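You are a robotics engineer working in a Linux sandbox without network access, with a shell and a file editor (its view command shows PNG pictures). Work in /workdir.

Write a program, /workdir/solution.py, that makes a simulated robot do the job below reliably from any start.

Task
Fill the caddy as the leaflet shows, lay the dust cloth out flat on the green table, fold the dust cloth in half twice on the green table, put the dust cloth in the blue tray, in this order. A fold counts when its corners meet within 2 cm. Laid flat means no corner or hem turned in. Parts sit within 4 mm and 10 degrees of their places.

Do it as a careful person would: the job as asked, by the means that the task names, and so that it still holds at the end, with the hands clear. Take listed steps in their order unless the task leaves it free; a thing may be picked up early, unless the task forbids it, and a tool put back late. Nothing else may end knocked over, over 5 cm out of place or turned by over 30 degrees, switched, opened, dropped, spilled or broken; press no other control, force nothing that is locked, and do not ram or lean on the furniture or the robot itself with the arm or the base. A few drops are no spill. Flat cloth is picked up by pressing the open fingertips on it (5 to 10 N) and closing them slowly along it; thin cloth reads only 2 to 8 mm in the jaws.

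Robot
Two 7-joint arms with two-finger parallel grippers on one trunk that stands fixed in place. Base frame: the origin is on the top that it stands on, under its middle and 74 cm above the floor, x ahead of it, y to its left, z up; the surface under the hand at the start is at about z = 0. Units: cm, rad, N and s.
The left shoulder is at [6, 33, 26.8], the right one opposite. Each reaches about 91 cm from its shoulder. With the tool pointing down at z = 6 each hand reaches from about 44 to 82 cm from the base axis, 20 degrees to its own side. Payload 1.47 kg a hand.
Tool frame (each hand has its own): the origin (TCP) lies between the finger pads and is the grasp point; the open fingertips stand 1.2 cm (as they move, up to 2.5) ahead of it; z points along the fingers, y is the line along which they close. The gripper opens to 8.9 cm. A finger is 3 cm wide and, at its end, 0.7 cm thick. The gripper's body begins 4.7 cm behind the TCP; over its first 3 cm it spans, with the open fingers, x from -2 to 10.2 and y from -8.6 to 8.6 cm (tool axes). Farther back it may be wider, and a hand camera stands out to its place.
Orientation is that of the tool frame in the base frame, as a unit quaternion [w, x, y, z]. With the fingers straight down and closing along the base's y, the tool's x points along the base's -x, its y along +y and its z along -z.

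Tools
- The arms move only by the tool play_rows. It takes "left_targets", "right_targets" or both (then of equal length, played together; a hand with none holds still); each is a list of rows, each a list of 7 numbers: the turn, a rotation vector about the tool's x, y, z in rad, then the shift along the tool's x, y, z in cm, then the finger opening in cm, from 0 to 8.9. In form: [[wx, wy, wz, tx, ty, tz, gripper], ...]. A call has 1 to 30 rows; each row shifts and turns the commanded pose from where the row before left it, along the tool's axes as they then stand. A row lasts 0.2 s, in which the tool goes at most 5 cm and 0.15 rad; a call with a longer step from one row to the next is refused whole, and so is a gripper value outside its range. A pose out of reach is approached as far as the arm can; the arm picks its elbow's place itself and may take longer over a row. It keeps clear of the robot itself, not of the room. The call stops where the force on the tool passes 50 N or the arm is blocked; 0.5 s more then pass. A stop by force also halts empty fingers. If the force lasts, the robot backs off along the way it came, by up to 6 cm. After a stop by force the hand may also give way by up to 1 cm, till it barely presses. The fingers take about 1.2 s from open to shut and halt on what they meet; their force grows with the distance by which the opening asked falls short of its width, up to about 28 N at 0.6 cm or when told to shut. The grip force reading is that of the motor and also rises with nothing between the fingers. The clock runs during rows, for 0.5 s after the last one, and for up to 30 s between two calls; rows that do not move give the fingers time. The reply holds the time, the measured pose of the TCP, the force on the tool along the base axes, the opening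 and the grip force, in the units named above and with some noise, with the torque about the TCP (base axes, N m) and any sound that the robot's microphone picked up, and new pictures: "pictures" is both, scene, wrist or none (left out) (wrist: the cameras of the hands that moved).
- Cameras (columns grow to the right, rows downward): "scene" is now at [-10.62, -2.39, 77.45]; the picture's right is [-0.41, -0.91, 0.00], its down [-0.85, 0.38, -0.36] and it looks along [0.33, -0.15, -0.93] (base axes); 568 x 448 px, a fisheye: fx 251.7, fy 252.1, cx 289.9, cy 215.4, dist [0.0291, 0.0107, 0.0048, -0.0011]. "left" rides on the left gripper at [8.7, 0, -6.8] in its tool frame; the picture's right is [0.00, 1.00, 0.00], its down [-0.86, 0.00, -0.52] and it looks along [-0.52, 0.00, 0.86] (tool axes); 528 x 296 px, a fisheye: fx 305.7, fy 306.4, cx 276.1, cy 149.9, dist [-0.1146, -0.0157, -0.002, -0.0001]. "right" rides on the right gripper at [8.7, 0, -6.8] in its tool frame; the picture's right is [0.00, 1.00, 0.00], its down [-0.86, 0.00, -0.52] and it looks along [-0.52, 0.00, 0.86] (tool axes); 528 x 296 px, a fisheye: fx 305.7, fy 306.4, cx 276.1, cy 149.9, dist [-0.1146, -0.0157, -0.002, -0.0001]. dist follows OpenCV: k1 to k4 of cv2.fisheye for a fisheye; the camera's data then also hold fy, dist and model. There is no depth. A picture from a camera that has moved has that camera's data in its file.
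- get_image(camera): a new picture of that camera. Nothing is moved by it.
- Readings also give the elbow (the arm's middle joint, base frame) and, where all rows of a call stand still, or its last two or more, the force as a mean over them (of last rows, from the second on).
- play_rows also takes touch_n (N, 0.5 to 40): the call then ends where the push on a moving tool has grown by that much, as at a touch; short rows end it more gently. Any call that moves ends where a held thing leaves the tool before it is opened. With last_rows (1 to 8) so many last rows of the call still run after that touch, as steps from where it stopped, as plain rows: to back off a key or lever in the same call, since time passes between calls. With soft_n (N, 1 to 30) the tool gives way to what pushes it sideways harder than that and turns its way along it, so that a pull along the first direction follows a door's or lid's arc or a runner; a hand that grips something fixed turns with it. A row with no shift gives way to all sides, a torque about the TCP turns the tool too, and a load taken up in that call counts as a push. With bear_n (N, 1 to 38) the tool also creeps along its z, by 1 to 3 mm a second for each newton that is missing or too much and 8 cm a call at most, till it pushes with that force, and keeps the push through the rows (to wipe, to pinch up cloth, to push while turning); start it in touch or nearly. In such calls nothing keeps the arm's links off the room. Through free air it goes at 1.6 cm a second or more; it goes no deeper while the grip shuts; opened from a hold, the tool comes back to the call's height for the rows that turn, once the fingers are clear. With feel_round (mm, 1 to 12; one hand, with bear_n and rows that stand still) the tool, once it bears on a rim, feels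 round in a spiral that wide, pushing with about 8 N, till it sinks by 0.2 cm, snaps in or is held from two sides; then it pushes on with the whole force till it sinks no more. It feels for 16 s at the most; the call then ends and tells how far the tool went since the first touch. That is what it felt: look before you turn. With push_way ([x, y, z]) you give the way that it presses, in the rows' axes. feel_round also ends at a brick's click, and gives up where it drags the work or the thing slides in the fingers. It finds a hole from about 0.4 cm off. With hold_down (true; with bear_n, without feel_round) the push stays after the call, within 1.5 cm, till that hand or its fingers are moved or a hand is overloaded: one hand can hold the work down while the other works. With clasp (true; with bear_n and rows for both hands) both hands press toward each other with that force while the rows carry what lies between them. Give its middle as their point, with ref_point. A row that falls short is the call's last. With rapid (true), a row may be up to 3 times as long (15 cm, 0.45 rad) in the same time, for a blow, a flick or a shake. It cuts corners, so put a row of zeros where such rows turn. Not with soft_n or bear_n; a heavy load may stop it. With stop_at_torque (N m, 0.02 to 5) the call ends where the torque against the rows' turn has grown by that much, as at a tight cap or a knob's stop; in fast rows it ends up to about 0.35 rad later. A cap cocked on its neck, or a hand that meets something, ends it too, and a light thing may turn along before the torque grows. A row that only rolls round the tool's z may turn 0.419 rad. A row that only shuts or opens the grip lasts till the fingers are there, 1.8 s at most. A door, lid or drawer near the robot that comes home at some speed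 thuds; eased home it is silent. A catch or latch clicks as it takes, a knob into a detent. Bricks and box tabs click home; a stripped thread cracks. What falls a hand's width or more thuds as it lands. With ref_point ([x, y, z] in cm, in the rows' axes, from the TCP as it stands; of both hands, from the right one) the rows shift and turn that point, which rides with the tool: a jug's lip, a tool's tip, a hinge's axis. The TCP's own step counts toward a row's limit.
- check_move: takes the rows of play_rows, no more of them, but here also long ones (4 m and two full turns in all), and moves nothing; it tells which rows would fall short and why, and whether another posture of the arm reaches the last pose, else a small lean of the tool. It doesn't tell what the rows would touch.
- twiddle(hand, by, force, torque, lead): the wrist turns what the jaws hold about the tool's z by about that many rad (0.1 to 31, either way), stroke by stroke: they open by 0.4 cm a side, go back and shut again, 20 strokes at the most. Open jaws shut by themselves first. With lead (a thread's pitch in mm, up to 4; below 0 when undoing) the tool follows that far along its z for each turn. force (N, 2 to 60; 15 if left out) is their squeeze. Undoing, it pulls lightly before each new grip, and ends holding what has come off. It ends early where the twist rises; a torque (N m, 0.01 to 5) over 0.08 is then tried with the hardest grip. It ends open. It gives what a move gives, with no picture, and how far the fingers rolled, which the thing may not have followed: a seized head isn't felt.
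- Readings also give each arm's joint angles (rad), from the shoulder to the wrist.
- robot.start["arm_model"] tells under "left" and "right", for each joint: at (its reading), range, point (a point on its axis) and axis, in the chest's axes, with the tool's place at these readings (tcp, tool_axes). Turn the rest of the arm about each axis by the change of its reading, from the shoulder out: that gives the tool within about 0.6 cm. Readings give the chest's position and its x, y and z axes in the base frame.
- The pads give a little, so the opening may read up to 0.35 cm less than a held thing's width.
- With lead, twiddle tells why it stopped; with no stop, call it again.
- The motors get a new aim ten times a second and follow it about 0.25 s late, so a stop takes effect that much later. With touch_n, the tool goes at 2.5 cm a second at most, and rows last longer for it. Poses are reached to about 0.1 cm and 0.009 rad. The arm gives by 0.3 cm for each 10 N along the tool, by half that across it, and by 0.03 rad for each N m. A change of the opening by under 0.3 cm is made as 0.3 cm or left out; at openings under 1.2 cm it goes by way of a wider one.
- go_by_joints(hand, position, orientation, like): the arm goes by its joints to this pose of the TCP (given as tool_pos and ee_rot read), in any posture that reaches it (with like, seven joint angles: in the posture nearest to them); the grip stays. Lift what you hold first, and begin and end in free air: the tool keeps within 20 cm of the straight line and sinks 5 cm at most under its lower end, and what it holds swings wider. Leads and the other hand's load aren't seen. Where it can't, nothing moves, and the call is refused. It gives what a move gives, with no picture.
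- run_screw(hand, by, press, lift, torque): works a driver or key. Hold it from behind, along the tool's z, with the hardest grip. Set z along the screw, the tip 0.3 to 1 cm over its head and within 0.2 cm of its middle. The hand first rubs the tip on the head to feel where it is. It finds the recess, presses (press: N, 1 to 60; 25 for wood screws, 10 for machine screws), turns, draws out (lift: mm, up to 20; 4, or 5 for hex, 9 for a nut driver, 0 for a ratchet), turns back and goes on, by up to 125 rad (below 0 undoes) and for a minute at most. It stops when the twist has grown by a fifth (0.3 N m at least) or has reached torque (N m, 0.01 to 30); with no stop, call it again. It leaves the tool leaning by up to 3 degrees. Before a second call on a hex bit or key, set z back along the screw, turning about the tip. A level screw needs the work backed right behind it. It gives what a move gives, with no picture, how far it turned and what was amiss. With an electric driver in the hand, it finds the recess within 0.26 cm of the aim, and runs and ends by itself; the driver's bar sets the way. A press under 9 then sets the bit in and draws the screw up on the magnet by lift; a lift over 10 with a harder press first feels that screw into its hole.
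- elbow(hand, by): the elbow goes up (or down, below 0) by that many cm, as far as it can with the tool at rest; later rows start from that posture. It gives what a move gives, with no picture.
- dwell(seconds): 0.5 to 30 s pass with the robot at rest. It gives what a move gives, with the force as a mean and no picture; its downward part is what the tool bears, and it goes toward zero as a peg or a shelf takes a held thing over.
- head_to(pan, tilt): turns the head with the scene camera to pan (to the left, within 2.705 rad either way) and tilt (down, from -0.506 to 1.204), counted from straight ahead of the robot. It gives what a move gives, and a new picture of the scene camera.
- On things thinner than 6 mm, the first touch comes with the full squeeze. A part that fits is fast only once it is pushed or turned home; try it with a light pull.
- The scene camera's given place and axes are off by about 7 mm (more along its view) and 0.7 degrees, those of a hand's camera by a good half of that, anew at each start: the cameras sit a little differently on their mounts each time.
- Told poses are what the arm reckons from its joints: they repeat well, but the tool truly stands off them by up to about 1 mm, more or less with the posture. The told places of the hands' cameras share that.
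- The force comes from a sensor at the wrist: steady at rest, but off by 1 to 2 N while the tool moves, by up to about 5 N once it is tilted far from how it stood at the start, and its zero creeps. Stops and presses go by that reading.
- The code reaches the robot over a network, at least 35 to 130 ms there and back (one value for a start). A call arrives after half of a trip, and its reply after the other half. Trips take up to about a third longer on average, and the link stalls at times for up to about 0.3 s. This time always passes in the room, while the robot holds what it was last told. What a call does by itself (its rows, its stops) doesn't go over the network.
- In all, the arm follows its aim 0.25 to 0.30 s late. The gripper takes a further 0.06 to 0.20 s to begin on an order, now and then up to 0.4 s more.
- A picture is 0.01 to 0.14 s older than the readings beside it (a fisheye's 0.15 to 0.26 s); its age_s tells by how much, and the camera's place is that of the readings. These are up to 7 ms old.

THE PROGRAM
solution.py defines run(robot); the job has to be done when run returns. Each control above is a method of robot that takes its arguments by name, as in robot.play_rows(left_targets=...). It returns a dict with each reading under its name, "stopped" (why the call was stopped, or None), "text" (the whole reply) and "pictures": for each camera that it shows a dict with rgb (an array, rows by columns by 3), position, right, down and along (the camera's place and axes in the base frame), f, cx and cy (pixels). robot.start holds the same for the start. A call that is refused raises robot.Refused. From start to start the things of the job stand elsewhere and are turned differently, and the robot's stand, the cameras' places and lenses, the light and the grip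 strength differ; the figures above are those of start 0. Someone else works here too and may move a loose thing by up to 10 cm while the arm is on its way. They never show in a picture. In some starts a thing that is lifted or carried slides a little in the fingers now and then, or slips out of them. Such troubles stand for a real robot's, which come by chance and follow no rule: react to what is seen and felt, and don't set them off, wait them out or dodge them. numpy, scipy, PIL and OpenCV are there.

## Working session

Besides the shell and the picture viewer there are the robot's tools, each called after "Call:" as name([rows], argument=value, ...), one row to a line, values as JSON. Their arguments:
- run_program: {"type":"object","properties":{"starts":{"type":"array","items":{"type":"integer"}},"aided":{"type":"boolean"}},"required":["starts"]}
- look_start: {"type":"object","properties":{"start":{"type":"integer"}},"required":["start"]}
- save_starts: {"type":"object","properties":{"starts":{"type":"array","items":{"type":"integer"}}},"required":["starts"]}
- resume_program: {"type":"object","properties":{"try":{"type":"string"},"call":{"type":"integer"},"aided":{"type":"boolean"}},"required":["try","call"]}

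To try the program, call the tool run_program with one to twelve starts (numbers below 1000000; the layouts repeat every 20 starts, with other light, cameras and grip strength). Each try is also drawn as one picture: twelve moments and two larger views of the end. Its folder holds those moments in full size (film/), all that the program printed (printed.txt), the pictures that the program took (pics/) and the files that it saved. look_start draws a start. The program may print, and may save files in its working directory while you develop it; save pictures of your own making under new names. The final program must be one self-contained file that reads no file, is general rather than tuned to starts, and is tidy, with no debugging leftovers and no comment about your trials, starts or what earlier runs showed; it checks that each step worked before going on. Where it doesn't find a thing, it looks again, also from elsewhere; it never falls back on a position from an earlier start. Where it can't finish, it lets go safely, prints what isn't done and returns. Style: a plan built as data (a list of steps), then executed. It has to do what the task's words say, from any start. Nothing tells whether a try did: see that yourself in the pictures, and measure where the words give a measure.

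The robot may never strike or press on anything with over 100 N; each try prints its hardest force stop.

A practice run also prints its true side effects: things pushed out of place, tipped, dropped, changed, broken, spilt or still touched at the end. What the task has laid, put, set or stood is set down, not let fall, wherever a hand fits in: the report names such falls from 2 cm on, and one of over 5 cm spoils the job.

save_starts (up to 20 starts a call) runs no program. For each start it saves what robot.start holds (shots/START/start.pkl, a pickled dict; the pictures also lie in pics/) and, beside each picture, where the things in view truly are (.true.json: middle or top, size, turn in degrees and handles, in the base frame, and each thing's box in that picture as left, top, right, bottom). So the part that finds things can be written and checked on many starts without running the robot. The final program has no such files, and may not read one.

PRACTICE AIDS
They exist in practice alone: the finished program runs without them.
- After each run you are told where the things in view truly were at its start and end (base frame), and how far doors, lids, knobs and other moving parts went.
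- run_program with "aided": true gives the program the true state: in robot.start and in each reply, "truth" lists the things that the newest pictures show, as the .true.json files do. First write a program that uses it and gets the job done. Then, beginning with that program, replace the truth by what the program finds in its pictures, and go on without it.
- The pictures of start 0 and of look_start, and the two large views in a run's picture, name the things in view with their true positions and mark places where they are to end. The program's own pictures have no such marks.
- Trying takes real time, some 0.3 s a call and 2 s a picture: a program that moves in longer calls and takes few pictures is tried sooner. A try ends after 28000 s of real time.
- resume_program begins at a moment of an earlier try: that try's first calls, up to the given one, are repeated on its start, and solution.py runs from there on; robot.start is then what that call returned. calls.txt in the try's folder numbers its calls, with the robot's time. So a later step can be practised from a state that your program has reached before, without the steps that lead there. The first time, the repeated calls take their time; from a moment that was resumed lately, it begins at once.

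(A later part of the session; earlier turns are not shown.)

```bash
cd /workdir; cat src/g_spread.py src/h_fold.py src/i_plan.py
```

```text
# ---------------------------------------------------------------- laying the cloth flat

DIAGONAL_SPAN, EDGE_SPAN = 52.0, 38.5
DIP, TOP_OF_THE_VIEW = 7.0, 22.0


def lowest_change(high, low, xy, way):
    """The ray to the lowest point that the cloth comes to between two level views of a place, or None."""
    def upright_plane(places):
        return np.concatenate([xy + places[..., 1:] * unit(way + 90), places[..., :1]], -1)

    grid = Grid(-2, 36, -17, 17, 0.15)
    gain = np.median((high.rgb + 1) / (low.rgb + 1))
    old, new = (np.minimum(np.nan_to_num(view.colours(upright_plane(grid.xy))) * factor, 235 * min(gain, 1))
                for view, factor in ((high, 1), (low, gain)))
    old, new = (cv2.GaussianBlur(colours, (0, 0), 1.0) for colours in (old, new))
    outline = outline_of((norm(new - old) > 0.2 * high.rgb.mean()) & (redness(new) > -10), grid)
    if outline is None:
        return None
    return low.place, upright_plane(outline[outline[:, 0] < outline[:, 0].min() + 0.3].mean(0)) - low.place


class Spreader:
    """Finds the corners of the cloth by letting it hang, and lays it out by those of a long edge."""

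    def __init__(self, cloth):
        self.cloth, self.arms = cloth, cloth.arms
        self.span, self.outward, self.changer = None, 90, RIGHT

    def apart(self, x, z, span=None):
        """Both hands with their corners pointing outward, as far as the wrists allow."""
        poses = {}
        for hand, side in SIDE.items():
            xy = (x, self.cloth.centre + side * (span or self.span - 1) / 2)
            tip, middle = self.cloth.outward[hand], azimuth(hand, xy) + 180
            yaw = 180 + side * 90 if tip is None else nearest(side * self.outward - tip, 180)
            poses[hand] = upright(hand, xy, z, np.clip(yaw, middle - 135, middle + 135))
        return poses

    def stretch(self, x, z, outward, least, most):
        """Hold the cloth up between the hands and draw them apart till it is taut; False if one of them loses it."""
        arms = self.arms
        self.outward = outward
        if arms.move(arms.raised(16, LEFT, RIGHT), self.apart(x, z, least), step=3, rest=1):
            arms.move(self.apart(x, z, most), step=0.5, touch_n=2.5)
            self.span = norm((arms.pose(LEFT) - arms.pose(RIGHT))[:2])
            return all(map(self.cloth.holds, SIDE))
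        return False

    def find_lowest(self, hand, plumb):
        """The lowest point of the hanging cloth, seen from two sides as it is let down and lifted again.

        Also tells whether the two views agree; if not, only the height means something.
        """
        arms, holder = self.arms, OTHER[hand]
        heights, rays = [arms.pose(holder), shifted(arms.pose(holder), z=-DIP)], []
        for way, order in ((180 + SIDE[hand] * 45, 1), (180 + SIDE[hand] * 95, -1)):
            arms.go({hand: pose(plumb - unit(way) * 18, 23, way, unit(way) * 52)}, opening={hand: WIDE_OPEN}, rest=2)
            views = [arms.look(hand)]
            arms.go({holder: heights[::order][1]}, step=1.5, rest=3)
            views.append(arms.look(hand))
            rays.append(lowest_change(*views[::order], plumb, way))
        if all(rays):
            tip, miss = meeting_point(rays)
            if miss < 1.2 and norm(tip[:2] - plumb) < 15 and tip[2] < TOP_OF_THE_VIEW:
                return tip + UP * DIP, True
        return np.append(plumb, min([sum(ray)[2] for ray in rays if ray], default=TOP_OF_THE_VIEW + 8) + DIP), False

    def catch_lowest(self, holder, top):
        """Let the cloth hang from one hand; the other takes its lowest point, which is a corner, by its faces."""
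        arms, cloth, hand = self.arms, self.cloth, OTHER[holder]
        plumb, side = np.array([cloth.edge - 15, cloth.centre]), SIDE[hand]
        out = azimuth(holder, plumb)
        arms.go(arms.raised(30, holder))
        for twist, turn in ((70, 80), (35, 80), (100, 60), (55, 55), (85, 80), (20, 70)):
            arms.go({holder: fingertips(plumb, top, out + 180 + side * twist, unit(out) * 55)}, step=3.5)
            tip, sure = self.find_lowest(hand, plumb)
            if not cloth.holds(holder):
                break
            lift = np.clip(19 - tip[2], 36 - top, 66 - top)
            top += lift
            if not sure:
                continue
            way = 180 + side * turn
            grip = pose(tip[:2] + unit(way) * 0.5, max(tip[2] + lift + 2.6, 14), way, unit(way) * 80)
            arms.go({hand: shifted(grip, unit(way) * -13), holder: shifted(arms.pose(holder), z=lift)}, step=3)
            arms.go({hand: grip}, step=2)
            arms.fingers({hand: 0})
            if cloth.holds(hand):
                cloth.outward[hand] = None
                arms.go({hand: shifted(grip, (0, side * 8), 4),
                         holder: pose(plumb - (2, side * 13), grip[2] + 14, 180 + side * 20)}, step=3)
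                return
            arms.go({hand: shifted(grip, unit(way) * -14)}, opening={hand: WIDE_OPEN})
        raise Trouble('the hanging corner of the cloth could not be caught')

    def change_over(self):
        """Laid down by its diagonal, the cloth shows two flaps; one hand changes over to the tip of the upper one.

        Gives the hand that keeps its corner.
        """
        arms, cloth = self.arms, self.cloth
        arms.go(self.apart(22, 28), self.apart(19, 25), step=2, rest=3)
        arms.go(self.apart(26, 19), self.apart(cloth.edge - 5, 4), step=2, rest=1)
        tips = {hand: (tip, outward) for _, tip, outward in reversed(tips_of(cloth.overview())) for hand in SIDE
                if tip[0] < cloth.edge - 16 and abs(norm(tip - arms.pose(OTHER[hand])[:2]) - 41) < 5}
        hand = next(iter(tips)) if len(tips) == 1 else self.changer
        keeper = self.changer = OTHER[hand]
        cloth.let_go(hand)
        if hand in tips:
            arms.go({keeper: shifted(arms.pose(keeper), (-2, -SIDE[keeper] * 5), 1)}, step=2)
            seen = cloth.look_at_tip(hand, *tips[hand], SIDE[hand] * 135)
            if seen is not None and not cloth.is_covered(hand, seen[0]) and cloth.pinch_tip(hand, *seen, SIDE[hand] * 135):
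                self.changer = hand
        return keeper

    def take_long_edge(self):
        """Pass the cloth from corner to corner till the hands hold its diagonal, and from that get to a long edge."""
        arms, cloth = self.arms, self.cloth
        holder, too_short = cloth.take_up(), 0
        for attempt in range(8):
            self.catch_lowest(holder, 66 if attempt else 62)
            holder = OTHER[holder]
            if attempt and self.stretch(34, 28, 90, 34, DIAGONAL_SPAN):
                if self.span < DIAGONAL_SPAN - 4:
                    too_short += 1
                else:
                    holder = self.change_over()
                    if cloth.holds(OTHER[holder]) and self.stretch(40, 32, 135, 28, 46) and abs(self.span - EDGE_SPAN - 1) < 5:
                        return
            if all(map(cloth.holds, SIDE)):
                arms.go(self.apart(34, 28, 25), step=3)
            elif not cloth.holds(holder):
                holder = OTHER[holder]
            if too_short == 3 or not cloth.holds(holder):
                break
            cloth.let_go(OTHER[holder])
            cloth.aside(OTHER[holder])
        raise Trouble('the hands did not get to the ends of a long edge')

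    def lay_inward(self):
        """Draw the hanging cloth in over the table's edge, which smooths its free corners."""
        edge = self.cloth.edge
        self.arms.go(self.apart(edge + 6, 32), self.apart(edge + 6, 9), step=3, rest=2)
        self.arms.go(self.apart(edge - 4, 5.5), self.apart(edge - 26, 2.5), self.apart(edge - 30, 0.6), step=2)
        self.cloth.let_go(LEFT, RIGHT)

    def lay_outward(self):
        """Take the cloth by its far corners and lay it anew; let go beyond the table's edge, they fall open."""
        arms, cloth = self.arms, self.cloth
        cloth.aside(LEFT, RIGHT)
        outline = cloth.overview()
        if area(outline) < 0.72 * LONG * SHORT or abs(norm(farthest(outline, 45) - farthest(outline, -45)) - LONG) > 4:
            raise Trouble('the cloth has not come open')
        for hand, side in SIDE.items():
            if not any(cloth.pinch_tip(hand, farthest(cloth.overview(), side * 45), side * 45, pinches=(ASLANT, other))
                       for other in (ALONG, ACROSS)):
                raise Trouble('a far corner of the cloth could not be pinched')
        if not self.stretch(40, 32, 45, 28, 46) or abs(self.span - EDGE_SPAN) > 4.5:
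            raise Trouble('the hands do not hold a long edge of the cloth')
        arms.go(self.apart(18, 32.5), step=3, rest=4)
        arms.go(self.apart(19, 27.5), self.apart(28, 21), self.apart(44.5, 4.5), self.apart(cloth.edge + 1.5, 1.4), step=2)
        cloth.let_go(LEFT, RIGHT)

    def smooth(self):
        """Drag the cloth in by its near corners till it lies square and wholly on the table."""
        cloth = self.cloth
        self.arms.go(self.arms.raised(14, RIGHT), {RIGHT: pose((44, -34), 26, 180)})
        outline = cloth.from_above(LEFT, (cloth.edge - 16, cloth.centre), 47)
        starts = {hand: farthest(outline, side * 135) - unit(side * 135) * 3.2 for hand, side in SIDE.items()}
        span = norm(starts[LEFT] - starts[RIGHT])
        goals = {hand: (cloth.edge - SHORT, cloth.centre + side * (span / 2 + 0.1)) for hand, side in SIDE.items()}
        self.arms.go({LEFT: upright(LEFT, starts[LEFT], 16, 135)})
        cloth.drag(starts, goals, {LEFT: 135, RIGHT: 225})

    def is_flat(self):
        cloth = self.cloth
        cloth.aside(RIGHT)
        return Sheet(cloth.from_above(LEFT, (cloth.edge - 17, cloth.centre), 47)).measures(SHORT, LONG, 1.0, 0.9)

    def lay_flat(self):
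        self.take_long_edge()
        self.lay_inward()
        for _ in range(2):
            if self.is_flat():
                return
            self.lay_outward()
            self.smooth()
        if not self.is_flat():
            raise Trouble('the cloth does not lie flat')


# ---------------------------------------------------------------- folding and stowing the cloth
# A path lists, for the lower fingertips of both hands: how far along, height, pitch and opening.

FIRST_FOLD = [(14, 18, -20, 0), (-3, 2.5, -35, 0), (-5, 1, -38, 0)]
FIRST_RELEASE = [(-8.6, 1.4, -38, 4), (-12.5, 8, -30, 4)]
UNDER_THE_EDGE = [(3.8, 1, 30, 8.5), (3.8, -3.8, 36, 8.5), (0.3, -3.8, 40, 8.5)]
LIFT_THE_FLAP = [(0.7, -2, 40, 7), (0.5, -0.8, 40, 5.5), (0.1, 0.2, 40, 4)]
ON_TWO_LAYERS, ON_FOUR_LAYERS = (0, 0.4), (-0.3, 0.7)
OFF_THE_TABLE = [(3, 4, 25, 0), (5, 18, 8, 0), (6, 31, 0, 0)]
BACK_OVER_THE_EDGE = [(6, 20, 0, 0), (-8, 15, -8, 0), (-28.3, 9.5, -8, 0), (-20.8, 11.5, 0, 0)]
SECOND_FOLD = [(-7.6, 6.3, 35, 0), (-2.6, 1.6, 35, 0)]
SECOND_RELEASE = [(-0.6, 1.7, 35, 2.5), (3.4, 3, 22, 2.5), (3.4, 10, 10, 2.5)]
INTO_THE_TRAY = [(-3, 18.5, 25, 0), (-3, 14, 25, 0), (5, 11.5, 25, 0), (11, 5.3, 28, 0), (13.8, 2.5, 30, 0)]
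TRAY_RELEASE = [(15, 2.2, 35, 5), (19.5, 1.8, 20, 5), (20.7, 6, 10, 5), (20.7, 14, 0, 5)]
GRIP_SPAN = 17.9


class Folder:
    """Folds the flat cloth with both hands and carries it to the tray."""

    def __init__(self, cloth):
        self.cloth, self.arms, self.tray = cloth, cloth.arms, cloth.tray
        self.sheet = None

    def along(self, path, origin, way, span=GRIP_SPAN):
        return [(side_by_side(origin + unit(way) * out, z, way, span, pitch, opening), opening)
                for out, z, pitch, opening in path]

    def inspect(self, xy, z, depth, width, slack, flaw, height=0.4):
        """Measure the cloth from above; it has to be a rectangle of this size."""
        self.cloth.aside(RIGHT)
        self.sheet = Sheet(self.cloth.from_above(LEFT, xy, z, height))
        if not self.sheet.measures(depth, width, slack, flaw):
            raise Trouble('the edges of the cloth do not meet')

    def fold_once(self):
        """Pinch the cloth at both ends of its middle line, lift it so that it hangs doubled, and lay it down."""
        arms, cloth = self.arms, self.cloth
        self.inspect((cloth.edge - 17, cloth.centre), 47, SHORT, LONG, 1.2, 1.3, 0.2)
        span = self.sheet.depth - 4.6
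        pinches = side_by_side(self.sheet.middle, 0.6, self.sheet.way - 90, span)
        arms.go({LEFT: at_height(pinches[LEFT], 16)}, {hand: at_height(p, 14) for hand, p in pinches.items()},
                opening={LEFT: PINCH_OPENING, RIGHT: PINCH_OPENING})
        if not cloth.squeeze(pinches):
            raise Trouble('the middle of the cloth could not be pinched')
        origin = np.array([cloth.edge - 1.5 - SHORT / 2, 0])
        arms.go(arms.raised(20, LEFT, RIGHT), side_by_side(origin + (0, -26), 22.5, -90, span, -20), step=2.5, rest=4)
        arms.go(*self.along(FIRST_FOLD, origin, -90, span), step=2, rest=1)
        arms.move(*self.along(FIRST_RELEASE, origin, -90, span), step=0.8)
        self.inspect(origin + (0, -4), 32, SHORT, LONG / 2 - 0.2, 0.7, 0.75)

    def drag_to_edge(self, overhang):
        """Slide the folded cloth till its far end stands a little over the edge, where fingers can get under it."""
        sheet, cloth = self.sheet, self.cloth
        starts = {hand: sheet.point(sheet.depth / 2 - 6, side * GRIP_SPAN / 2) for hand, side in SIDE.items()}
        goals = {hand: (cloth.edge + overhang - 6, side * GRIP_SPAN / 2) for hand, side in SIDE.items()}
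        self.arms.go({LEFT: upright(LEFT, starts[LEFT] + (0, 4), 16, 270)}, {RIGHT: upright(RIGHT, starts[RIGHT] - (0, 8), 14, 270)})
        cloth.drag(starts, goals, {LEFT: 270, RIGHT: 270})

    def grip_at_edge(self, place, least):
        """Lift the overhanging flap with the lower fingers and close on it, anew if a layer stands across the jaws."""
        arms, brink = self.arms, np.array([self.cloth.edge, 0])
        arms.go(side_by_side(brink + (2, 0), 8, 0, GRIP_SPAN, 30, 8.5), opening={LEFT: 8.5, RIGHT: 8.5})
        arms.move(*self.along(UNDER_THE_EDGE, brink, 0), step=1, touch_n=8)
        arms.move(*self.along(LIFT_THE_FLAP, brink, 0), step=0.6)
        for higher in (0, 0.6, 1.2):
            arms.move(*self.along([(place[0], place[1] + higher, 40, opening) for opening in (2.5, 0)], brink, 0), step=0.6, rest=2)
            if max(map(arms.width, SIDE)) < 1:
                break
        if min(map(arms.width, SIDE)) < least:
            raise Trouble('the fingers did not get all the layers of the cloth')

    def free_end(self):
        """The middle of the far end of the half that lies on the table, and its outward heading."""
        grid = Grid(self.cloth.edge - 11, self.cloth.edge, -18, 18, 0.1)
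        outline = outline_of(self.cloth.cells(LEFT, grid) | self.cloth.cells(RIGHT, grid), grid)
        if outline is None:
            raise Trouble('the free end of the cloth is not in view')
        end = Sheet(outline)
        if abs(end.width - LONG / 2) > 1.5 or outline[:, 0].max() > self.cloth.edge - 1:
            raise Trouble('the free end of the cloth is out of place')
        return end.point(end.depth / 2, 0), end.way

    def fold_again(self):
        """Grip one end by its faces, lay the cloth so that the other is the far one, and bring the first onto it."""
        arms, brink = self.arms, np.array([self.cloth.edge, 0])
        self.drag_to_edge(2.0)
        self.grip_at_edge(ON_TWO_LAYERS, 0.22)
        arms.go(*self.along(OFF_THE_TABLE, brink, 0), step=2, rest=3)
        arms.go(*self.along(BACK_OVER_THE_EDGE, brink, 0), step=1.5, rest=1)
        end, way = self.free_end()
        arms.go(*self.along(SECOND_FOLD, end, way), step=1.5)
        arms.move(*self.along(SECOND_RELEASE, end, way), step=0.6)
        self.inspect(end - (SHORT / 4, 0), 24, SHORT / 2 - 0.5, LONG / 2 - 0.2, 0.7, 0.9, 0.8)

    def stow(self):
        """Bring the tray up to the folded cloth, carry the cloth over by its open end and trail it in."""
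        arms, tray = self.arms, self.tray
        self.drag_to_edge(2.2)
        self.cloth.aside(RIGHT)
        tray.slide_to_packet()
        arms.go({LEFT: pose((48, 16), 20, 270), RIGHT: pose((48, -16), 20, 270)})
        self.grip_at_edge(ON_FOUR_LAYERS, 0.35)
        way = nearest(tray.where[3], 90, 180) - 180
        wall = tray.where[:2] - unit(way) * (TRAY_HALF[0] - TRAY_WALL)
        turning = [((self.cloth.edge - 2, 0), 6, 0, 35), ((46, 0), 20, 0, 25), ((40, 8), 20, -30, 25), ((36, 18), 20, -60, 25),
                   (wall + unit(way) * 8, 19, way, 25)]
        arms.go(*[side_by_side(xy, z, heading_there, GRIP_SPAN, pitch) for xy, z, heading_there, pitch in turning], step=2.5)
        arms.go(*self.along(INTO_THE_TRAY, wall, way), step=1.5)
        arms.move(*self.along(TRAY_RELEASE, wall, way), step=0.8)
        arms.go({LEFT: shifted(arms.pose(LEFT), (4, 4), 4), RIGHT: shifted(arms.pose(RIGHT), (0, -16), 4)})
        self.inspect(tray.where[:2], 26, LONG / 2 - 0.6, SHORT / 2 - 0.8, 0.8, 1.1, 1.2)
        outline = np.insert(self.sheet.outline, 2, 0, axis=1)
        if gap_to_box(outline, tray.where, TRAY_HALF, TRAY_TOP).max() > 0:
            raise Trouble('the cloth is not wholly in the tray')


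# ---------------------------------------------------------------- the plan

FRESH_STARTS = 10


def plan(arms, caddy, tray, cloth):
    """The steps of the job: what is to be done, how, and the step to go back to if it does not come off."""
    spreader, folder = Spreader(cloth), Folder(cloth)
    anew = 'make room for the cloth'
    return [
        ('measure the caddy', caddy.calibrate, None),
        *[(f'put the {name} in the caddy', lambda name=name: caddy.stow(name), None) for name in PARTS],
        ('take the right hand aside', lambda: cloth.aside(RIGHT), None),
        ('measure the tray and the table', tray.measure, None),
        (anew, cloth.make_room, None),
        ('lay the cloth flat', spreader.lay_flat, anew),
        ('fold the cloth in half', folder.fold_once, anew),
        ('fold the cloth in half again', folder.fold_again, anew),
        ('put the cloth in the tray', folder.stow, anew),
        ('slide the tray back to its place', tray.slide_home, None),
        ('take the hands clear', lambda: cloth.aside(LEFT, RIGHT), None),
    ]


def run(robot):
    def attempt(name, action):
        try:
            action()
            return True
        except (Trouble, robot.Refused) as trouble:
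            print(f'Could not {name}: {trouble}.')
            return False

    arms = Arms(robot)
    caddy, tray = Caddy(arms), Tray(arms)
    cloth = Cloth(arms, caddy, tray)
    steps = plan(arms, caddy, tray, cloth)
    names = [name for name, _, _ in steps]
    index, fresh_starts = 0, FRESH_STARTS
    while index < len(steps):
        name, action, back_to = steps[index]
        if attempt(name, action):
            index += 1
        elif fresh_starts:
            index, fresh_starts = names.index(back_to or name), fresh_starts - 1
        else:
            attempt('put down what the hands hold', cloth.set_down)
            undone = names[index:-2] + [name for name, action, _ in steps[-2:] if not attempt(name, action)]
            print('Not done:', '; '.join(undone) or 'nothing')
            return
    print('The job is done.')
```

```bash
cd /workdir; cat dev/pics.py; cat dev/spy.py; cat dev/tail_full.py; cat dev/lg.sh; dev/lg.sh 067s125 322 350 220
```

```text
# pics.py scale cols run:n,n,.. ... : montage of the pictures taken at (or last before) these calls -> my/a.png
import sys, glob, cv2, numpy as np
def pic_of(run, n):
    d = sorted(glob.glob(f'/workdir/runs/{run}' + ('' if '_' in run else '*')))[-1]
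    calls = [int(l.split()[0]) for l in open(d + '/log.txt') if ' PIC ' in l or ' HEAD ' in l or (l.split()[1:2] == ['measure'] and 'w' not in l)]
    files = sorted(glob.glob(d + '/pics/*.png'), key=lambda f: int(f.split('/')[-1].split('_')[0]))
    files = files[len(files) - len(calls):]
    k = max(i for i, c in enumerate(calls) if c <= n)
    return files[k], calls[k]
def montage(ims, cols, scale=1, out='/workdir/my/a.png'):
    ims = [cv2.resize(i, None, fx=scale, fy=scale, interpolation=cv2.INTER_AREA) for i in ims]
    h, w = max(i.shape[0] for i in ims), max(i.shape[1] for i in ims)
    ims = [np.pad(i, ((0, h - i.shape[0]), (0, w - i.shape[1]), (0, 0))) for i in ims]
    while len(ims) % cols and len(ims) > cols: ims.append(ims[0] * 0)
    cv2.imwrite(out, np.vstack([np.hstack(ims[i:i + cols]) for i in range(0, len(ims), cols)]))
def label(im, t): cv2.putText(im, t, (3, 18), 0, .6, (0, 255, 255), 2); return im
def wanted(args): return [(a.split(':')[0].replace('s', '_start'), int(n)) for a in args for n in a.split(':')[1].split(',')]
if __name__ == '__main__':
    ims = []
    for run, n in wanted(sys.argv[3:]):
        f, c = pic_of(run, n); im = cv2.imread(f)
        if 'scene' in f: im = im[40:336, 20:548]
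        ims.append(label(im.copy(), f'{run[-7:]} {c} {f.split("_")[-1][0]}'))
    montage(ims, int(sys.argv[2]), float(sys.argv[1]))

# ---- dev only
import sys, time, json, pickle, traceback
np.set_printoptions(precision=2, suppress=True, linewidth=200)
LOG = open('log.txt', 'w', buffering=1)
def log(*a): print(*a, file=LOG)
class Spy:
    def __init__(s, robot): s.r = robot; s.start = robot.start; s.n = 0; s.truth = robot.start.get('truth', []); s.t = 0; s.Refused = robot.Refused
    def __getattr__(s, name):
        f = getattr(s.r, name)
        def call(**kw):
            r = f(**kw); s.n += 1
            if r.get('truth'): s.truth = r['truth']
            who = '>'.join(fr.name for fr in traceback.extract_stack()[:-1] if fr.name not in ('play', 'move', 'go', 'run', '<module>', 'call', 'wrapped', '<lambda>', '<genexpr>', 'real_run', 'step') and 'solution' in fr.filename)
            s.t = r.get('t', s.t)
            if name == 'get_image':
                c = [t for t in r.get('truth') or [] if t['name'] == 'dust cloth']
                log(s.n, who, 'PIC', kw['camera'], *([str(c[0].get('own_corners')).replace(' ', ''), c[0].get('lies_open'), c[0].get('top_z')] if c else [])); return r
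            if name == 'head_to': log(s.n, who, 'HEAD '); return r
            if 'left_tool_pos' not in r: log(s.n, who, name, r['text'][:100]); return r
            a = Arms.__new__(Arms); a.reading = r
            hands = [h for h in (LEFT, RIGHT) if h + '_targets' in kw or kw.get('hand') == h]
            odd = [l[l.find("(row"):][:130] if "(row" in l else l[:150] for l in r['text'].split('\n') if any(w in l for w in ('out of reach', 'sound', 'fall short', 'felt', 'sank'))]
            log(s.n, who, 't%.0f' % r['t'], *[f"{h[0]}{a.pose(h).round(1).tolist()} F{a.force(h).round(1).tolist()} w{a.width(h)} e{np.round(r[h+'_elbow']).astype(int).tolist()}".replace(' ', '').replace('F', ' F').replace('w', ' w').replace('e[', ' e[') for h in hands], (r['stopped'] or '').split(':')[-1][:42], *odd)
            return r
        return call
def trace(owner, *names):
    for name in names:
        def make(f, name):
            def wrapped(*a, **k):
                r = f(*a, **k); log('   =', name, *[x for x in a if isinstance(x, str)], str(r)[:300].replace('array', '').replace('\n', '')); return r
            return wrapped
        if isinstance(owner, dict): owner[name] = make(owner[name], name)
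        else: setattr(owner, name, make(getattr(owner, name), name))
def truth(robot, tag='', cam='scene'):
    r = robot.get_image(camera=cam)
    for t in robot.truth:
        if t['name'] == 'dust cloth':
            log('   TRUTH', tag, t['own_corners'], 'open', t['lies_open'], 'top', t['top_z']); return np.array(t['own_corners'])

def corners(robot, cam='scene'):
    robot.get_image(camera=cam)
    t = [t for t in robot.truth if t['name'] == 'dust cloth'][0]
    return np.array(t['own_corners']), t
def sides(C): return np.array([norm(C[i] - C[j]) for i, j in ((0,1),(2,3),(1,2),(0,3),(0,2),(1,3))]).round(1)
RES = open('res.txt', 'w', buffering=1)
def res(*a): print(*a, file=RES)
def report(robot, tag):
    C, t = corners(robot); res(tag, 'n', robot.n, sides(C), C.tolist(), t['lies_open'], t['top_z']); return C

def variant(options):
    import os
    f = '/workdir/my/counter'; k = int(open(f).read()) if os.path.exists(f) else 0
    open(f, 'w').write(str(k + 1)); res('variant', options[k % len(options)]); return options[k % len(options)]
SPY = None
def note(*a): res('n%d t%d' % (SPY.n, SPY.t), *a)
def cloth_truth():
    c = [t for t in SPY.truth if t['name'] == 'dust cloth']
    if not c or 'own_corners' not in c[0]: return ''
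    C = np.array(c[0]['own_corners']); return 'true sides %s open %s top %s' % (sides(C).tolist(), c[0]['lies_open'], c[0]['top_z'])
def after(owner, name, tell):
    f = getattr(owner, name)
    def wrapped(*a, **k):
        r = f(*a, **k); note(name, tell(r, *a)); return r
    setattr(owner, name, wrapped)
after(Spreader, 'stretch', lambda r, s, *a: '%s %.1f w %s' % (r, s.span or 0, [s.arms.width(h) for h in SIDE]))
after(Spreader, 'catch_lowest', lambda r, s, h, *a: '%s w %s' % (OTHER[h], s.arms.width(OTHER[h])))
def true_lowest():
    c = [t for t in SPY.truth if t['name'] == 'dust cloth']
    return sorted(c[0]['own_corners'], key=lambda q: q[2])[:2] if c and 'own_corners' in c[0] else ''
after(Spreader, 'find_lowest', lambda r, s, *a: '%s true %s' % (r[0].round(1) if r[1] else 'None z%.0f' % r[0][2], true_lowest()))
after(Cloth, 'pinch_tip', lambda r, s, h, *a: '%s %s w %s' % (h, r, s.arms.width(h)))
after(Cloth, 'is_covered', lambda r, s, *a: r)
after(Sheet, 'measures', lambda r, s, *a: '%s mid %s way %.1f %.1f x %.1f flaw %.1f %s' % (r, s.middle.round(1), s.way, s.depth, s.width, s.flaw, cloth_truth()))
after(Folder, 'grip_at_edge', lambda r, s, *a: [s.arms.width(h) for h in SIDE])
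after(Folder, 'free_end', lambda r, s, *a: '%s %.1f' % (r[0].round(1), r[1]))
after(Tray, 'find_edges', lambda r, s: '%.1f %.1f home %s' % (s.far_edge, s.left_edge, s.home[[0, 1, 3]].round(1)))
real_plan, real_run = plan, run
def dump(objs, name):
    arms, caddy, tray, cloth = objs
    state = [{k: v for k, v in o.__dict__.items() if k not in ('robot', 'reading', 'arms', 'caddy', 'tray', 'view', 'table_view')} for o in objs]
    pickle.dump((name, state), open('state_%d.pkl' % SPY.n, 'wb'))
RESUME, FRESH_STARTS, STOP_AFTER, NO_CADDY = None, 1, None, False
def plan(*objs):
    steps = real_plan(*objs); out = []; skip = [None]
    if RESUME:
        skip[0], state = pickle.load(open(RESUME, 'rb'))
        for o, d in zip(objs, state): o.__dict__.update(d)
        if 'left_tool_pos' not in objs[0].reading: objs[0].reading = SPY.dwell(seconds=0.5)
    for name, action, back in steps:
        def step(name=name, action=action):
            if skip[0] and name != skip[0]: return
            skip[0] = None
            if NO_CADDY and 'in the caddy' in name: return
            dump(objs, name); note('>>', name)
            try: action()
            except Exception as e:
                note('!!', repr(e)[:200], '@', '>'.join(f.name for f in traceback.extract_tb(e.__traceback__)[1:] if f.name not in ('wrapped', '<lambda>'))); raise
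            if name == STOP_AFTER: raise SystemExit
        out.append((name, step, back))
    return out
def run(robot):
    global SPY, print
    SPY = Spy(robot); said = []; real_print = print; print = lambda *a, **k: real_print(*a, **k) if k else said.append(' '.join(map(str, a)))
    try: real_run(SPY)
    except SystemExit: said.append('stopped early')
    finally: real_print(len(said) - 1, 'troubles;', said[-1][:100] if said else '')
#!/bin/bash
# lg.sh run from to
awk -v a=$2 -v b=$3 '$1>=a && $1<=b' /workdir/runs/${1/s/_start}/log.txt | sed 's/lay_flat>//; s/take_long_edge>//; s/>outline>look//; s/ e\[[^]]*\]//g; s/-0\.0/0/g; s/\.0\([],]\)/\1/g; s/the force on the tool changed by as much/TOUCH/' | cut -c1-${4:-220}
322 attempt>smooth>drag t618 l[32.8,18.6,2.7,135,0.2,0.2] F[0,-0.5,-0.3] w0.0 r[32.5,-21.4,2.7,225.1,-0.2,-0.1] F[-0.3,0,1.1] w0.0 
323 attempt>smooth>drag t620 l[32.9,18.5,2.6,135,0.2,0.2] F[-1.3,0,4.1] w0.0 r[32.5,-21.4,2.7,225.1,-0.2,-0.1] F[-0.8,-0.2,3.4] w0.0 
324 attempt>smooth>drag t624 l[22.8,18.2,2.6,135.1,-1.4,1.4] F[1.2,-0.3,4.8] w0.0 r[23.1,-21.6,2.8,224.8,-4.9,-3.2] F[0.2,0,1.5] w0.0 
325 attempt>smooth>drag t625 l[22.8,18.4,13.8,135.1,-1.6,1.4] F[-0.5,-1.2,-0.3] w0.0 r[23.2,-21.6,14,224.9,-4.9,-3.2] F[-0.2,-0.2,1.4] w0.0 
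326 attempt>is_flat>aside t628 r[30,-48,32,154.9,-0.2,0] F[0,0,0.5] w0.0 
327 attempt>is_flat>from_above t631 l[32.3,-1.8,47,179.9,20.8,0] F[-0.9,-0.5,-0.3] w8.88 
328 attempt>is_flat>from_above>cells>look PIC left [[21,-24.2,0.1],[52.3,-24.2,0.1],[51.5,20.9,0.1],[20.3,20.4,0.1]] 1.0 0.4
329 attempt>fold_once>inspect>aside t632 r[30,-48,32,155,-0.1,-0.1] F[0.1,-0.1,0.5] w0.0 
330 attempt>fold_once>inspect>from_above t634 l[32.3,-1.7,47,180.1,21,0.1] F[-0.2,-0.5,-0.5] w8.88 
331 attempt>fold_once>inspect>from_above>cells>look PIC left [[21,-24.2,0.1],[52.3,-24.2,0.1],[51.5,20.9,0.1],[20.3,20.4,0.1]] 1.0 0.4
332 attempt>fold_once t638 l[49.4,-1.7,14,180.3,0.2,0.1] F[-0.5,-0.7,-0.3] w5.61 r[23.1,-2,13.9,180,-0.2,0] F[-0.2,-0.1,0.7] w5.51 
333 attempt>fold_once>squeeze t640 l[49.4,-1.8,6.5,180.3,-0.2,-0.3] F[-0.4,-0.6,-0.5] w5.61 r[23.1,-1.9,6.5,180.5,0.3,0.1] F[-0.2,0.2,0.3] w5.51 
334 attempt>fold_once>squeeze t642 l[49.4,-1.6,3.1,180.3,-0.1,0.1] F[-0.5,-0.8,-0.2] w5.61 r[23,-1.9,3.2,180.5,-0.1,-0.1] F[-0.2,-0.1,0.7] w5.51 
335 attempt>fold_once>squeeze t649 l[49.6,-1.9,2.7,180.5,0.5,-0.2] F[-1.2,0.2,8.2] w0.23 r[23.2,-1.7,2.7,180.3,0.2,-0.2] F[0,-1,8.2] w0.23 
336 attempt>fold_once t654 l[49.9,-25,24.2,180.1,-0.3,-19.8] F[-1.2,-0.6,-0.5] w0.23 r[23.6,-25.3,24.7,180.3,-0.2,-19.9] F[0.1,-0.8,0.9] w0.23 
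337 attempt>fold_once>mind_elbows t655 r[23.6,-25.3,24.7,180.2,-0.3,-19.9] F[0.1,-0.6,0.4] w0.23  right hand out of reach, approached as far as the arm can: row 1
338 attempt>fold_once t660 l[50,6.6,3.1,179.9,0,-37.9] F[-1.8,-0.4,-0.3] w0.23 r[23.7,6.6,2.9,179.9,0,-37.8] F[0.4,-1.6,1.3] w0.23 
339 attempt>fold_once t664 l[49.9,12,11.1,180.1,0.1,-30.2] F[-1,-0.4,-0.3] w3.99 r[23.6,12,11.2,180,0.2,-30.3] F[-0.2,-0.8,0.7] w3.96 
340 attempt>fold_once>inspect>aside t668 r[30,-47.9,31.9,155,-0.3,0.1] F[-0.4,-0.4,0.6] w3.96 
341 attempt>fold_once>inspect>from_above>mind_elbows t669 r[30,-47.9,31.9,155.2,-0.2,-0.1] F[-0.5,-0.2,0.5] w3.96  right hand out of reach, approached as far as the arm can: row 1
342 attempt>fold_once>inspect>from_above t672 l[36.8,-3.9,32.1,180,21.2,-0.5] F[-0.5,-0.6,-0.4] w8.88 
343 attempt>fold_once>inspect>from_above>cells>look PIC left [[22,-15.4,0.1],[53.3,-15.1,0.1],[56.2,-8,0.2],[25.4,-14.7,0.1]] 0.52 3.2
344 attempt>fold_again>drag_to_edge>mind_elbows t673 l[36.8,-3.8,32.1,180,21.1,-0.5] F[-0.5,-0.4,0] w8.88  left hand out of reach, approached as far as the arm can: row 1
345 attempt>fold_again>drag_to_edge t680 l[46.8,9,18.6,270,-0.1,0.1] F[-0.3,-0.6,-0.4] w8.88 r[47.1,-21,16.6,269.9,0,-0.2] F[-0.7,0.2,0.5] w3.96 
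346 attempt>fold_again>drag_to_edge>drag t683 l[46.7,5,5,270,-0.1,0.1] F[0,-0.6,-0.8] w0.0 r[47,-12.8,5,269.8,0.2,0.2] F[0,0.1,0.2] w0.0 
347 attempt>fold_again>drag_to_edge>drag t684 l[46.8,5,2.8,270,-0.1,0.2] F[-0.9,-0.6,2] w0.0 r[47,-13,2.7,269.8,-0.4,0.2] F[0.1,-0.3,0.4] w0.0 
348 attempt>fold_again>drag_to_edge>drag t686 l[46.8,4.9,2.8,270,0,0.2] F[-1.4,-0.2,4.1] w0.0 r[47,-13,2.6,269.9,-0.2,0.2] F[-1.2,-0.5,3.9] w0.0 
349 attempt>fold_again>drag_to_edge>drag t688 l[49.8,8.8,2.8,269.8,0,0] F[-1.4,-1.7,3.7] w0.0 r[49.8,-9,2.6,269.8,0.1,-0.2] F[-0.4,-1.4,4.1] w0.0 
350 attempt>fold_again>drag_to_edge>drag t690 l[49.7,9,13.7,270,0.3,-0.3] F[-0.6,-0.8,-0.4] w0.0 r[49.7,-9,13.8,270,0,-0.2] F[-0.3,-0.2,0.4] w0.0 
```

```bash
cd /workdir; dev/lg.sh 067s86 605 660 220; cat dev/lib.py; cat my/f8.py
```

```text
605 attempt>smooth>from_above>cells>look PIC left [[48.9,13.4,-5.5],[26.1,14.2,0.9],[25.2,-30.2,0.1],[48.8,-27.8,-6.2]] 0.87 1.1
606 attempt>smooth t1255 l[28.2,12.2,18.7,134.8,-0.1,0] F[0.2,-0.2,1.6] w8.84 
607 attempt>smooth>drag t1259 l[28.1,12.1,5,135,0.2,0.2] F[0.8,-0.4,1.2] w0.0 r[27.4,-27.8,4.9,224.9,-2.9,-1.1] F[0,0.5,-1.6] w0.0 
608 attempt>smooth>drag t1260 l[28.2,12.1,2.7,135,0.2,-0.2] F[0.3,-0.6,2.2] w0.0 r[27.5,-27.9,2.7,224.8,-3,-0.6] F[-0.5,0.4,-0.4] w0.0 
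609 attempt>smooth>drag t1262 l[28.2,12.1,2.6,135,0.2,-0.2] F[-0.2,0.1,4.6] w0.0 r[27.5,-27.8,2.6,224.8,-2.7,-0.6] F[-1.4,-0.3,5.1] w0.0 
610 attempt>smooth>drag t1266 l[18,12.6,2.6,135,-0.1,0.1] F[1.6,-0.7,5] w0.0 r[18.8,-27,3,224.8,-18.6,-8.6] F[0.5,0.8,2.4] w0.0 
611 attempt>smooth>drag t1268 l[17.9,12.8,13.8,135,-0.2,0.1] F[0.4,-0.2,1.7] w0.0 r[18.8,-27,13.8,224.8,-18.8,-8.5] F[-0.9,0.7,-1.3] w0.0 
612 attempt>is_flat>aside t1271 r[30.1,-47.9,32.1,155.2,-0.3,-0.3] F[-0.6,0.5,-1.1] w0.0 
613 attempt>is_flat>from_above t1274 l[28.2,-7.3,47.1,180.5,21.1,0.1] F[0.4,0,1.5] w8.87 
614 attempt>is_flat>from_above>cells>look PIC left [[46.6,16,0.1],[15.8,14.7,1],[15.8,-29.6,0.1],[47,-29.1,0.6]] 1.0 1.0
615 attempt>fold_once>inspect>aside t1275 r[30.1,-48,32,155,-0.2,-0.2] F[-0.4,0.7,-0.9] w0.0 
616 attempt>fold_once>inspect>from_above t1276 l[28,-7.4,47,179.9,21.1,-0.1] F[0.6,-0.3,1.5] w8.87 
617 attempt>fold_once>inspect>from_above>cells>look PIC left [[46.6,16,0.1],[15.8,14.7,1],[15.8,-29.6,0.1],[47,-29.1,0.6]] 1.0 1.0
618 attempt>fold_once t1281 l[44.2,-6.7,13.9,180.5,-0.5,0] F[0.3,-0.5,1.7] w5.6 r[18,-6.9,14,180.5,0.2,0.1] F[-0.6,0.8,-1.1] w5.6 
619 attempt>fold_once>squeeze t1283 l[44.3,-6.8,6.5,180.3,0.1,0.1] F[0.8,-0.4,1.1] w5.6 r[17.9,-7,6.6,180.5,0,0.1] F[-0.4,1.2,-1.5] w5.6 
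620 attempt>fold_once>squeeze t1285 l[44.3,-6.8,3.2,180.3,0.1,0.1] F[-0.1,-0.1,1.9] w5.6 r[17.9,-7,3.2,180.5,0,0.1] F[-0.6,0.8,-0.8] w5.6 
621 attempt>fold_once>squeeze t1294 l[44.5,-6.8,2.6,180.7,0.3,-0.2] F[0.2,0.8,8.4] w0.29 r[18.1,-6.8,2.6,180.6,-0.2,-0.2] F[-0.8,-0.5,9.4] w0.29 
622 attempt>fold_once t1298 l[45,-25.1,24.2,180.2,-0.1,-19.7] F[0.3,-0.5,1.2] w0.29 r[18.5,-25.3,24.5,180,0.3,-20] F[-0.6,0.4,-1.1] w0.29 
623 attempt>fold_once>mind_elbows t1299 r[18.5,-25.3,24.5,180,0.3,-20] F[-0.3,0.6,-1.4] w0.29  right hand out of reach, approached as far as the arm can: row 1
624 attempt>fold_once t1304 l[45.2,6.5,3.1,179.6,-0.4,-38.3] F[0.4,-0.1,1.2] w0.29 r[18.7,6.6,3.2,179.8,-0.2,-37.7] F[-0.6,0.9,-1.2] w0.29 
625 attempt>fold_once t1309 l[45.1,12,11.1,180,0.2,-29.7] F[0.5,-0.1,1.4] w4.0 r[18.7,12.1,11.2,180.2,0.2,-30.2] F[-0.8,0.8,-1.3] w4.03 
626 attempt>fold_once>inspect>aside t1314 r[30,-48,31.8,154.9,-0.2,0] F[-0.7,0.7,-1.1] w4.03 
627 attempt>fold_once>inspect>from_above>mind_elbows t1315 r[30,-48,31.8,154.9,-0.2,0] F[-0.5,0.7,-1] w4.03  right hand out of reach, approached as far as the arm can: row 1
628 attempt>fold_once>inspect>from_above t1318 l[32,-4,32.1,180.2,20.7,-0.1] F[0.4,-0.5,1.4] w8.87 
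629 attempt>fold_once>inspect>from_above>cells>look PIC left [[47.9,-15.6,0.4],[18.4,-13.7,0.1],[16.4,-15.6,0.1],[47.5,-15.7,0.6]] 0.51 0.8
630 attempt>fold_again>drag_to_edge>mind_elbows t1319 l[32,-4,32.1,180.2,20.7,-0.1] F[0.6,0.1,1.1] w8.87  left hand out of reach, approached as far as the arm can: row 1
631 attempt>fold_again>drag_to_edge t1326 l[41.5,8.3,18.5,269.7,0,0.2] F[0.6,-0.2,1.3] w8.87 r[41.2,-21.7,16.5,270.2,0.1,0.1] F[-0.4,0.9,-0.9] w4.03 
632 attempt>fold_again>drag_to_edge>drag t1330 l[41.5,4.2,5,270.2,0,-0.2] F[1.1,-0.2,0.8] w0.0 r[41.3,-13.6,5,270,0,0] F[0,1.1,-1.2] w0.0 
633 attempt>fold_again>drag_to_edge>drag t1331 l[41.6,4.3,2.8,270.2,0,-0.2] F[0.9,0.2,1.5] w0.0 r[41.3,-13.6,2.8,270,0,0] F[-0.6,0.6,-0.2] w0.0 
634 attempt>fold_again>drag_to_edge>drag t1333 l[41.6,4.3,2.6,270.2,0.1,-0.1] F[0.3,0.4,3.3] w0.0 r[41.4,-13.6,2.7,270,0,0] F[-1.8,0,5] w0.0 
635 attempt>fold_again>drag_to_edge>drag t1336 l[44.9,8.9,2.6,270,0.2,0.1] F[-0.4,-1.4,5.7] w0.0 r[44.9,-9,2.7,269.8,0.1,-0.1] F[-1.3,-0.5,4.7] w0.0 
636 attempt>fold_again>drag_to_edge>drag t1338 l[44.9,9,13.9,269.8,0,0.2] F[0.5,0.1,1.5] w0.0 r[44.9,-9,13.8,270,0,0] F[-0.8,0.8,-0.8] w0.0 
637 attempt>fold_again>grip_at_edge t1340 l[48,8.9,11.3,269.9,-29.8,0] F[1.1,0.3,1.2] w7.88 r[48,-8.9,11.3,270,-30.2,0.1] F[-0.3,0.8,-0.8] w8.24 
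638 attempt>fold_again>grip_at_edge t1346 l[46.7,9,0,270,-40.1,-0.1] F[0.5,-0.2,1.4] w8.51 r[46.9,-9,0,270,-39.7,0] F[-0.2,0.9,-1] w8.48 
639 attempt>fold_again>grip_at_edge t1348 l[49.1,9,3.4,270,-40.1,-0.1] F[0.6,-0.1,1.5] w4.0 r[49,-9,3.4,269.9,-39.9,0.1] F[0,0.8,-0.9] w3.96 
640 attempt>fold_again>grip_at_edge t1351 l[50.6,8.9,2.7,270,-40.4,0] F[-1.2,0.4,8] w0.32 r[50.5,-8.9,2.6,270,-40.2,0.2] F[-1.6,0.9,4.6] w0.29 
641 attempt>fold_again t1356 l[54.7,8.9,33.4,270.2,0.2,0] F[0.4,-0.1,1.4] w0.29 r[54.9,-8.8,33.3,270,-0.2,-0.2] F[-0.4,0.8,-0.9] w0.29 
642 attempt>fold_again t1362 l[25.7,9.2,13.4,270,8.1,0.2] F[0.7,-0.6,1.2] w0.29 r[25.8,-9,13.4,270.1,8.2,-0.2] F[-0.4,1.1,-0.9] w0.29 
643 attempt>fold_again t1365 l[28.2,9.1,14,269.8,0.4,0.1] F[0.3,0,1.7] w0.29 r[28.3,-9,14.1,270,0.4,0.1] F[-0.6,0.9,-1] w0.29 
644 attempt>fold_again>free_end>cells>look PIC left [[28.3,-10.4,14.7],[43.6,-10.1,1.5],[44.9,-11.5,0.1],[28.2,-10.5,14.5]] 0.3 14.7
645 attempt>fold_again>free_end>cells>look PIC right [[28.3,-10.4,14.7],[43.6,-10.1,1.5],[44.9,-11.5,0.1],[28.2,-10.5,14.5]] 0.3 14.7
646 attempt>fold_again t1369 l[44,8.8,3.6,269.5,-35.2,0.3] F[0.2,-0.1,1.8] w0.29 r[43.8,-9.3,3.7,269.4,-35.1,0.3] F[-0.5,1,0] w0.29 
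647 attempt>fold_again t1374 l[47.6,8.6,12.8,269.4,-10,0.3] F[0.6,0.2,1.5] w2.45 r[47.5,-9.2,12.7,269.2,-10.1,0.2] F[-0.4,1.1,-0.8] w2.45 
648 attempt>fold_again>inspect>aside t1378 r[30.1,-48.1,32.1,155,0.3,-0.1] F[-0.1,1,-0.7] w2.45 
649 attempt>fold_again>inspect>from_above t1382 l[39.6,-0.4,23.9,179.9,21,0] F[0.4,-0.1,1.2] w8.87 
650 attempt>fold_again>inspect>from_above>cells>look PIC left [[45.8,-10.8,2.1],[44.6,-10.2,1.4],[45.4,-11.4,0.1],[45.4,-10.9,2.3]] 0.25 2.3
651 attempt>stow>drag_to_edge t1389 l[39.4,12.8,18.7,270.2,0.1,-0.1] F[0.4,0.1,1.3] w8.87 r[39.5,-17.3,16.7,269.6,-0.2,0.1] F[-0.5,0.7,-0.7] w2.45 
652 attempt>stow>drag_to_edge>drag t1393 l[39.4,8.7,5,269.7,0.1,0.1] F[0.6,-0.4,1.2] w0.0 r[39.5,-9.2,5,270.2,0.1,-0.1] F[0.2,0.8,-1] w0.0 
653 attempt>stow>drag_to_edge>drag t1395 l[39.4,8.6,2.8,270.2,0,0] F[0.3,0.3,2.4] w0.0 r[39.5,-9.2,3,270.2,0,-0.2] F[-0.8,0.5,1.6] w0.0  TOUCH 
654 attempt>stow>drag_to_edge>drag t1396 l[39.4,8.7,2.8,270.1,0.2,0] F[-0.3,0,4.4] w0.0 r[39.5,-9.2,2.9,270.2,0.2,0] F[-0.1,-0.3,4.4] w0.0 
655 attempt>stow>drag_to_edge>drag t1399 l[45.1,9,2.8,270.1,0,0] F[-1.2,-0.3,6.6] w0.0 r[44.9,-8.9,2.9,269.8,0,0] F[-2,0.9,4.6] w0.0 
656 attempt>stow>drag_to_edge>drag t1400 l[45.1,9,13.9,270.1,-0.2,-0.1] F[0.6,-0.2,1.7] w0.0 r[45,-9,13.7,269.8,0.2,0] F[-0.5,0.7,-0.5] w0.0 
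657 attempt>stow>aside t1404 r[30.2,-48,32,155.2,-0.4,0] F[0,0.7,-0.6] w0.0 
658 attempt>stow>slide_to_packet>slide>locate>rise t1405 l[45.1,9,20,270.1,-0.2,-0.1] F[0.6,-0.2,1.6] w0.0 
659 attempt>stow>slide_to_packet>slide>locate>mind_elbows t1407 r[30.2,-48,32,155.2,-0.2,0] F[-0.2,0.6,-0.3] w0.0  right hand out of reach, approached as far as the arm can: row 1
660 attempt>stow>slide_to_packet>slide>locate t1410 l[27.7,38.8,38,180.1,22.3,-0.2] F[0.2,0,1.2] w0.0 
import glob, json, pickle, time, sys
for f in sorted(glob.glob('/workdir/src/*.py')): exec(compile(open(f).read(), f, 'exec'))
np.set_printoptions(precision=2, suppress=True, linewidth=160)
def load_pic(png):
    d = json.load(open(png[:-4] + '.json')); d['rgb'] = cv2.imread(png)[..., ::-1].copy(); return d
def load_view(png, mount=np.zeros(6)): return View(load_pic(png), mount)
def save(name, im): cv2.imwrite('/workdir/my/' + name, np.nan_to_num(im).clip(0, 255).astype(np.uint8)[..., ::-1] if im.ndim == 3 else np.nan_to_num(im).clip(0,255).astype(np.uint8))
import sys, glob, re, numpy as np
np.set_printoptions(precision=1, suppress=True, linewidth=200)
for pat in sys.argv[1:]:
  for d in sorted(glob.glob('/workdir/runs/' + pat + '*')):
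    L = [l.split() for l in open(d + '/log.txt')]
    L = [w for w in L if len(w) > 6 and w[2] == 'PIC' and w[4].startswith('[[')]
    for i, w in enumerate(L):
        if 'fold_once' in w[1] and float(w[5]) > 0.9:
            C = np.array(eval(w[4])); m = C.mean(0)
            order = [np.argmax((C - m)[:, :2] @ v) for v in ((1, 1), (1, -1), (-1, 1), (-1, -1))]
            D = C[order]; n = np.linalg.norm
            s = '%s %s zFL %.1f zFR %.1f diag FL-NR %.1f FR-NL %.1f far %.1f near %.1f' % (d[-12:], w[0], D[0, 2], D[1, 2], n(D[0] - D[3]), n(D[1] - D[2]), n(D[0] - D[1]), n(D[2] - D[3]))
            if i + 1 < len(L) and 'fold_once' in L[i + 1][1]:
                E = np.array(eval(L[i + 1][4]))[order]; s += ' | fold far %s near %s' % (E[0] - E[1], E[2] - E[3])
            print(s)
```

```bash
cd /workdir; python3 dev/pics.py 1.5 2 067s125:331,343 067s86:617,629
```

```text
(no output)
```

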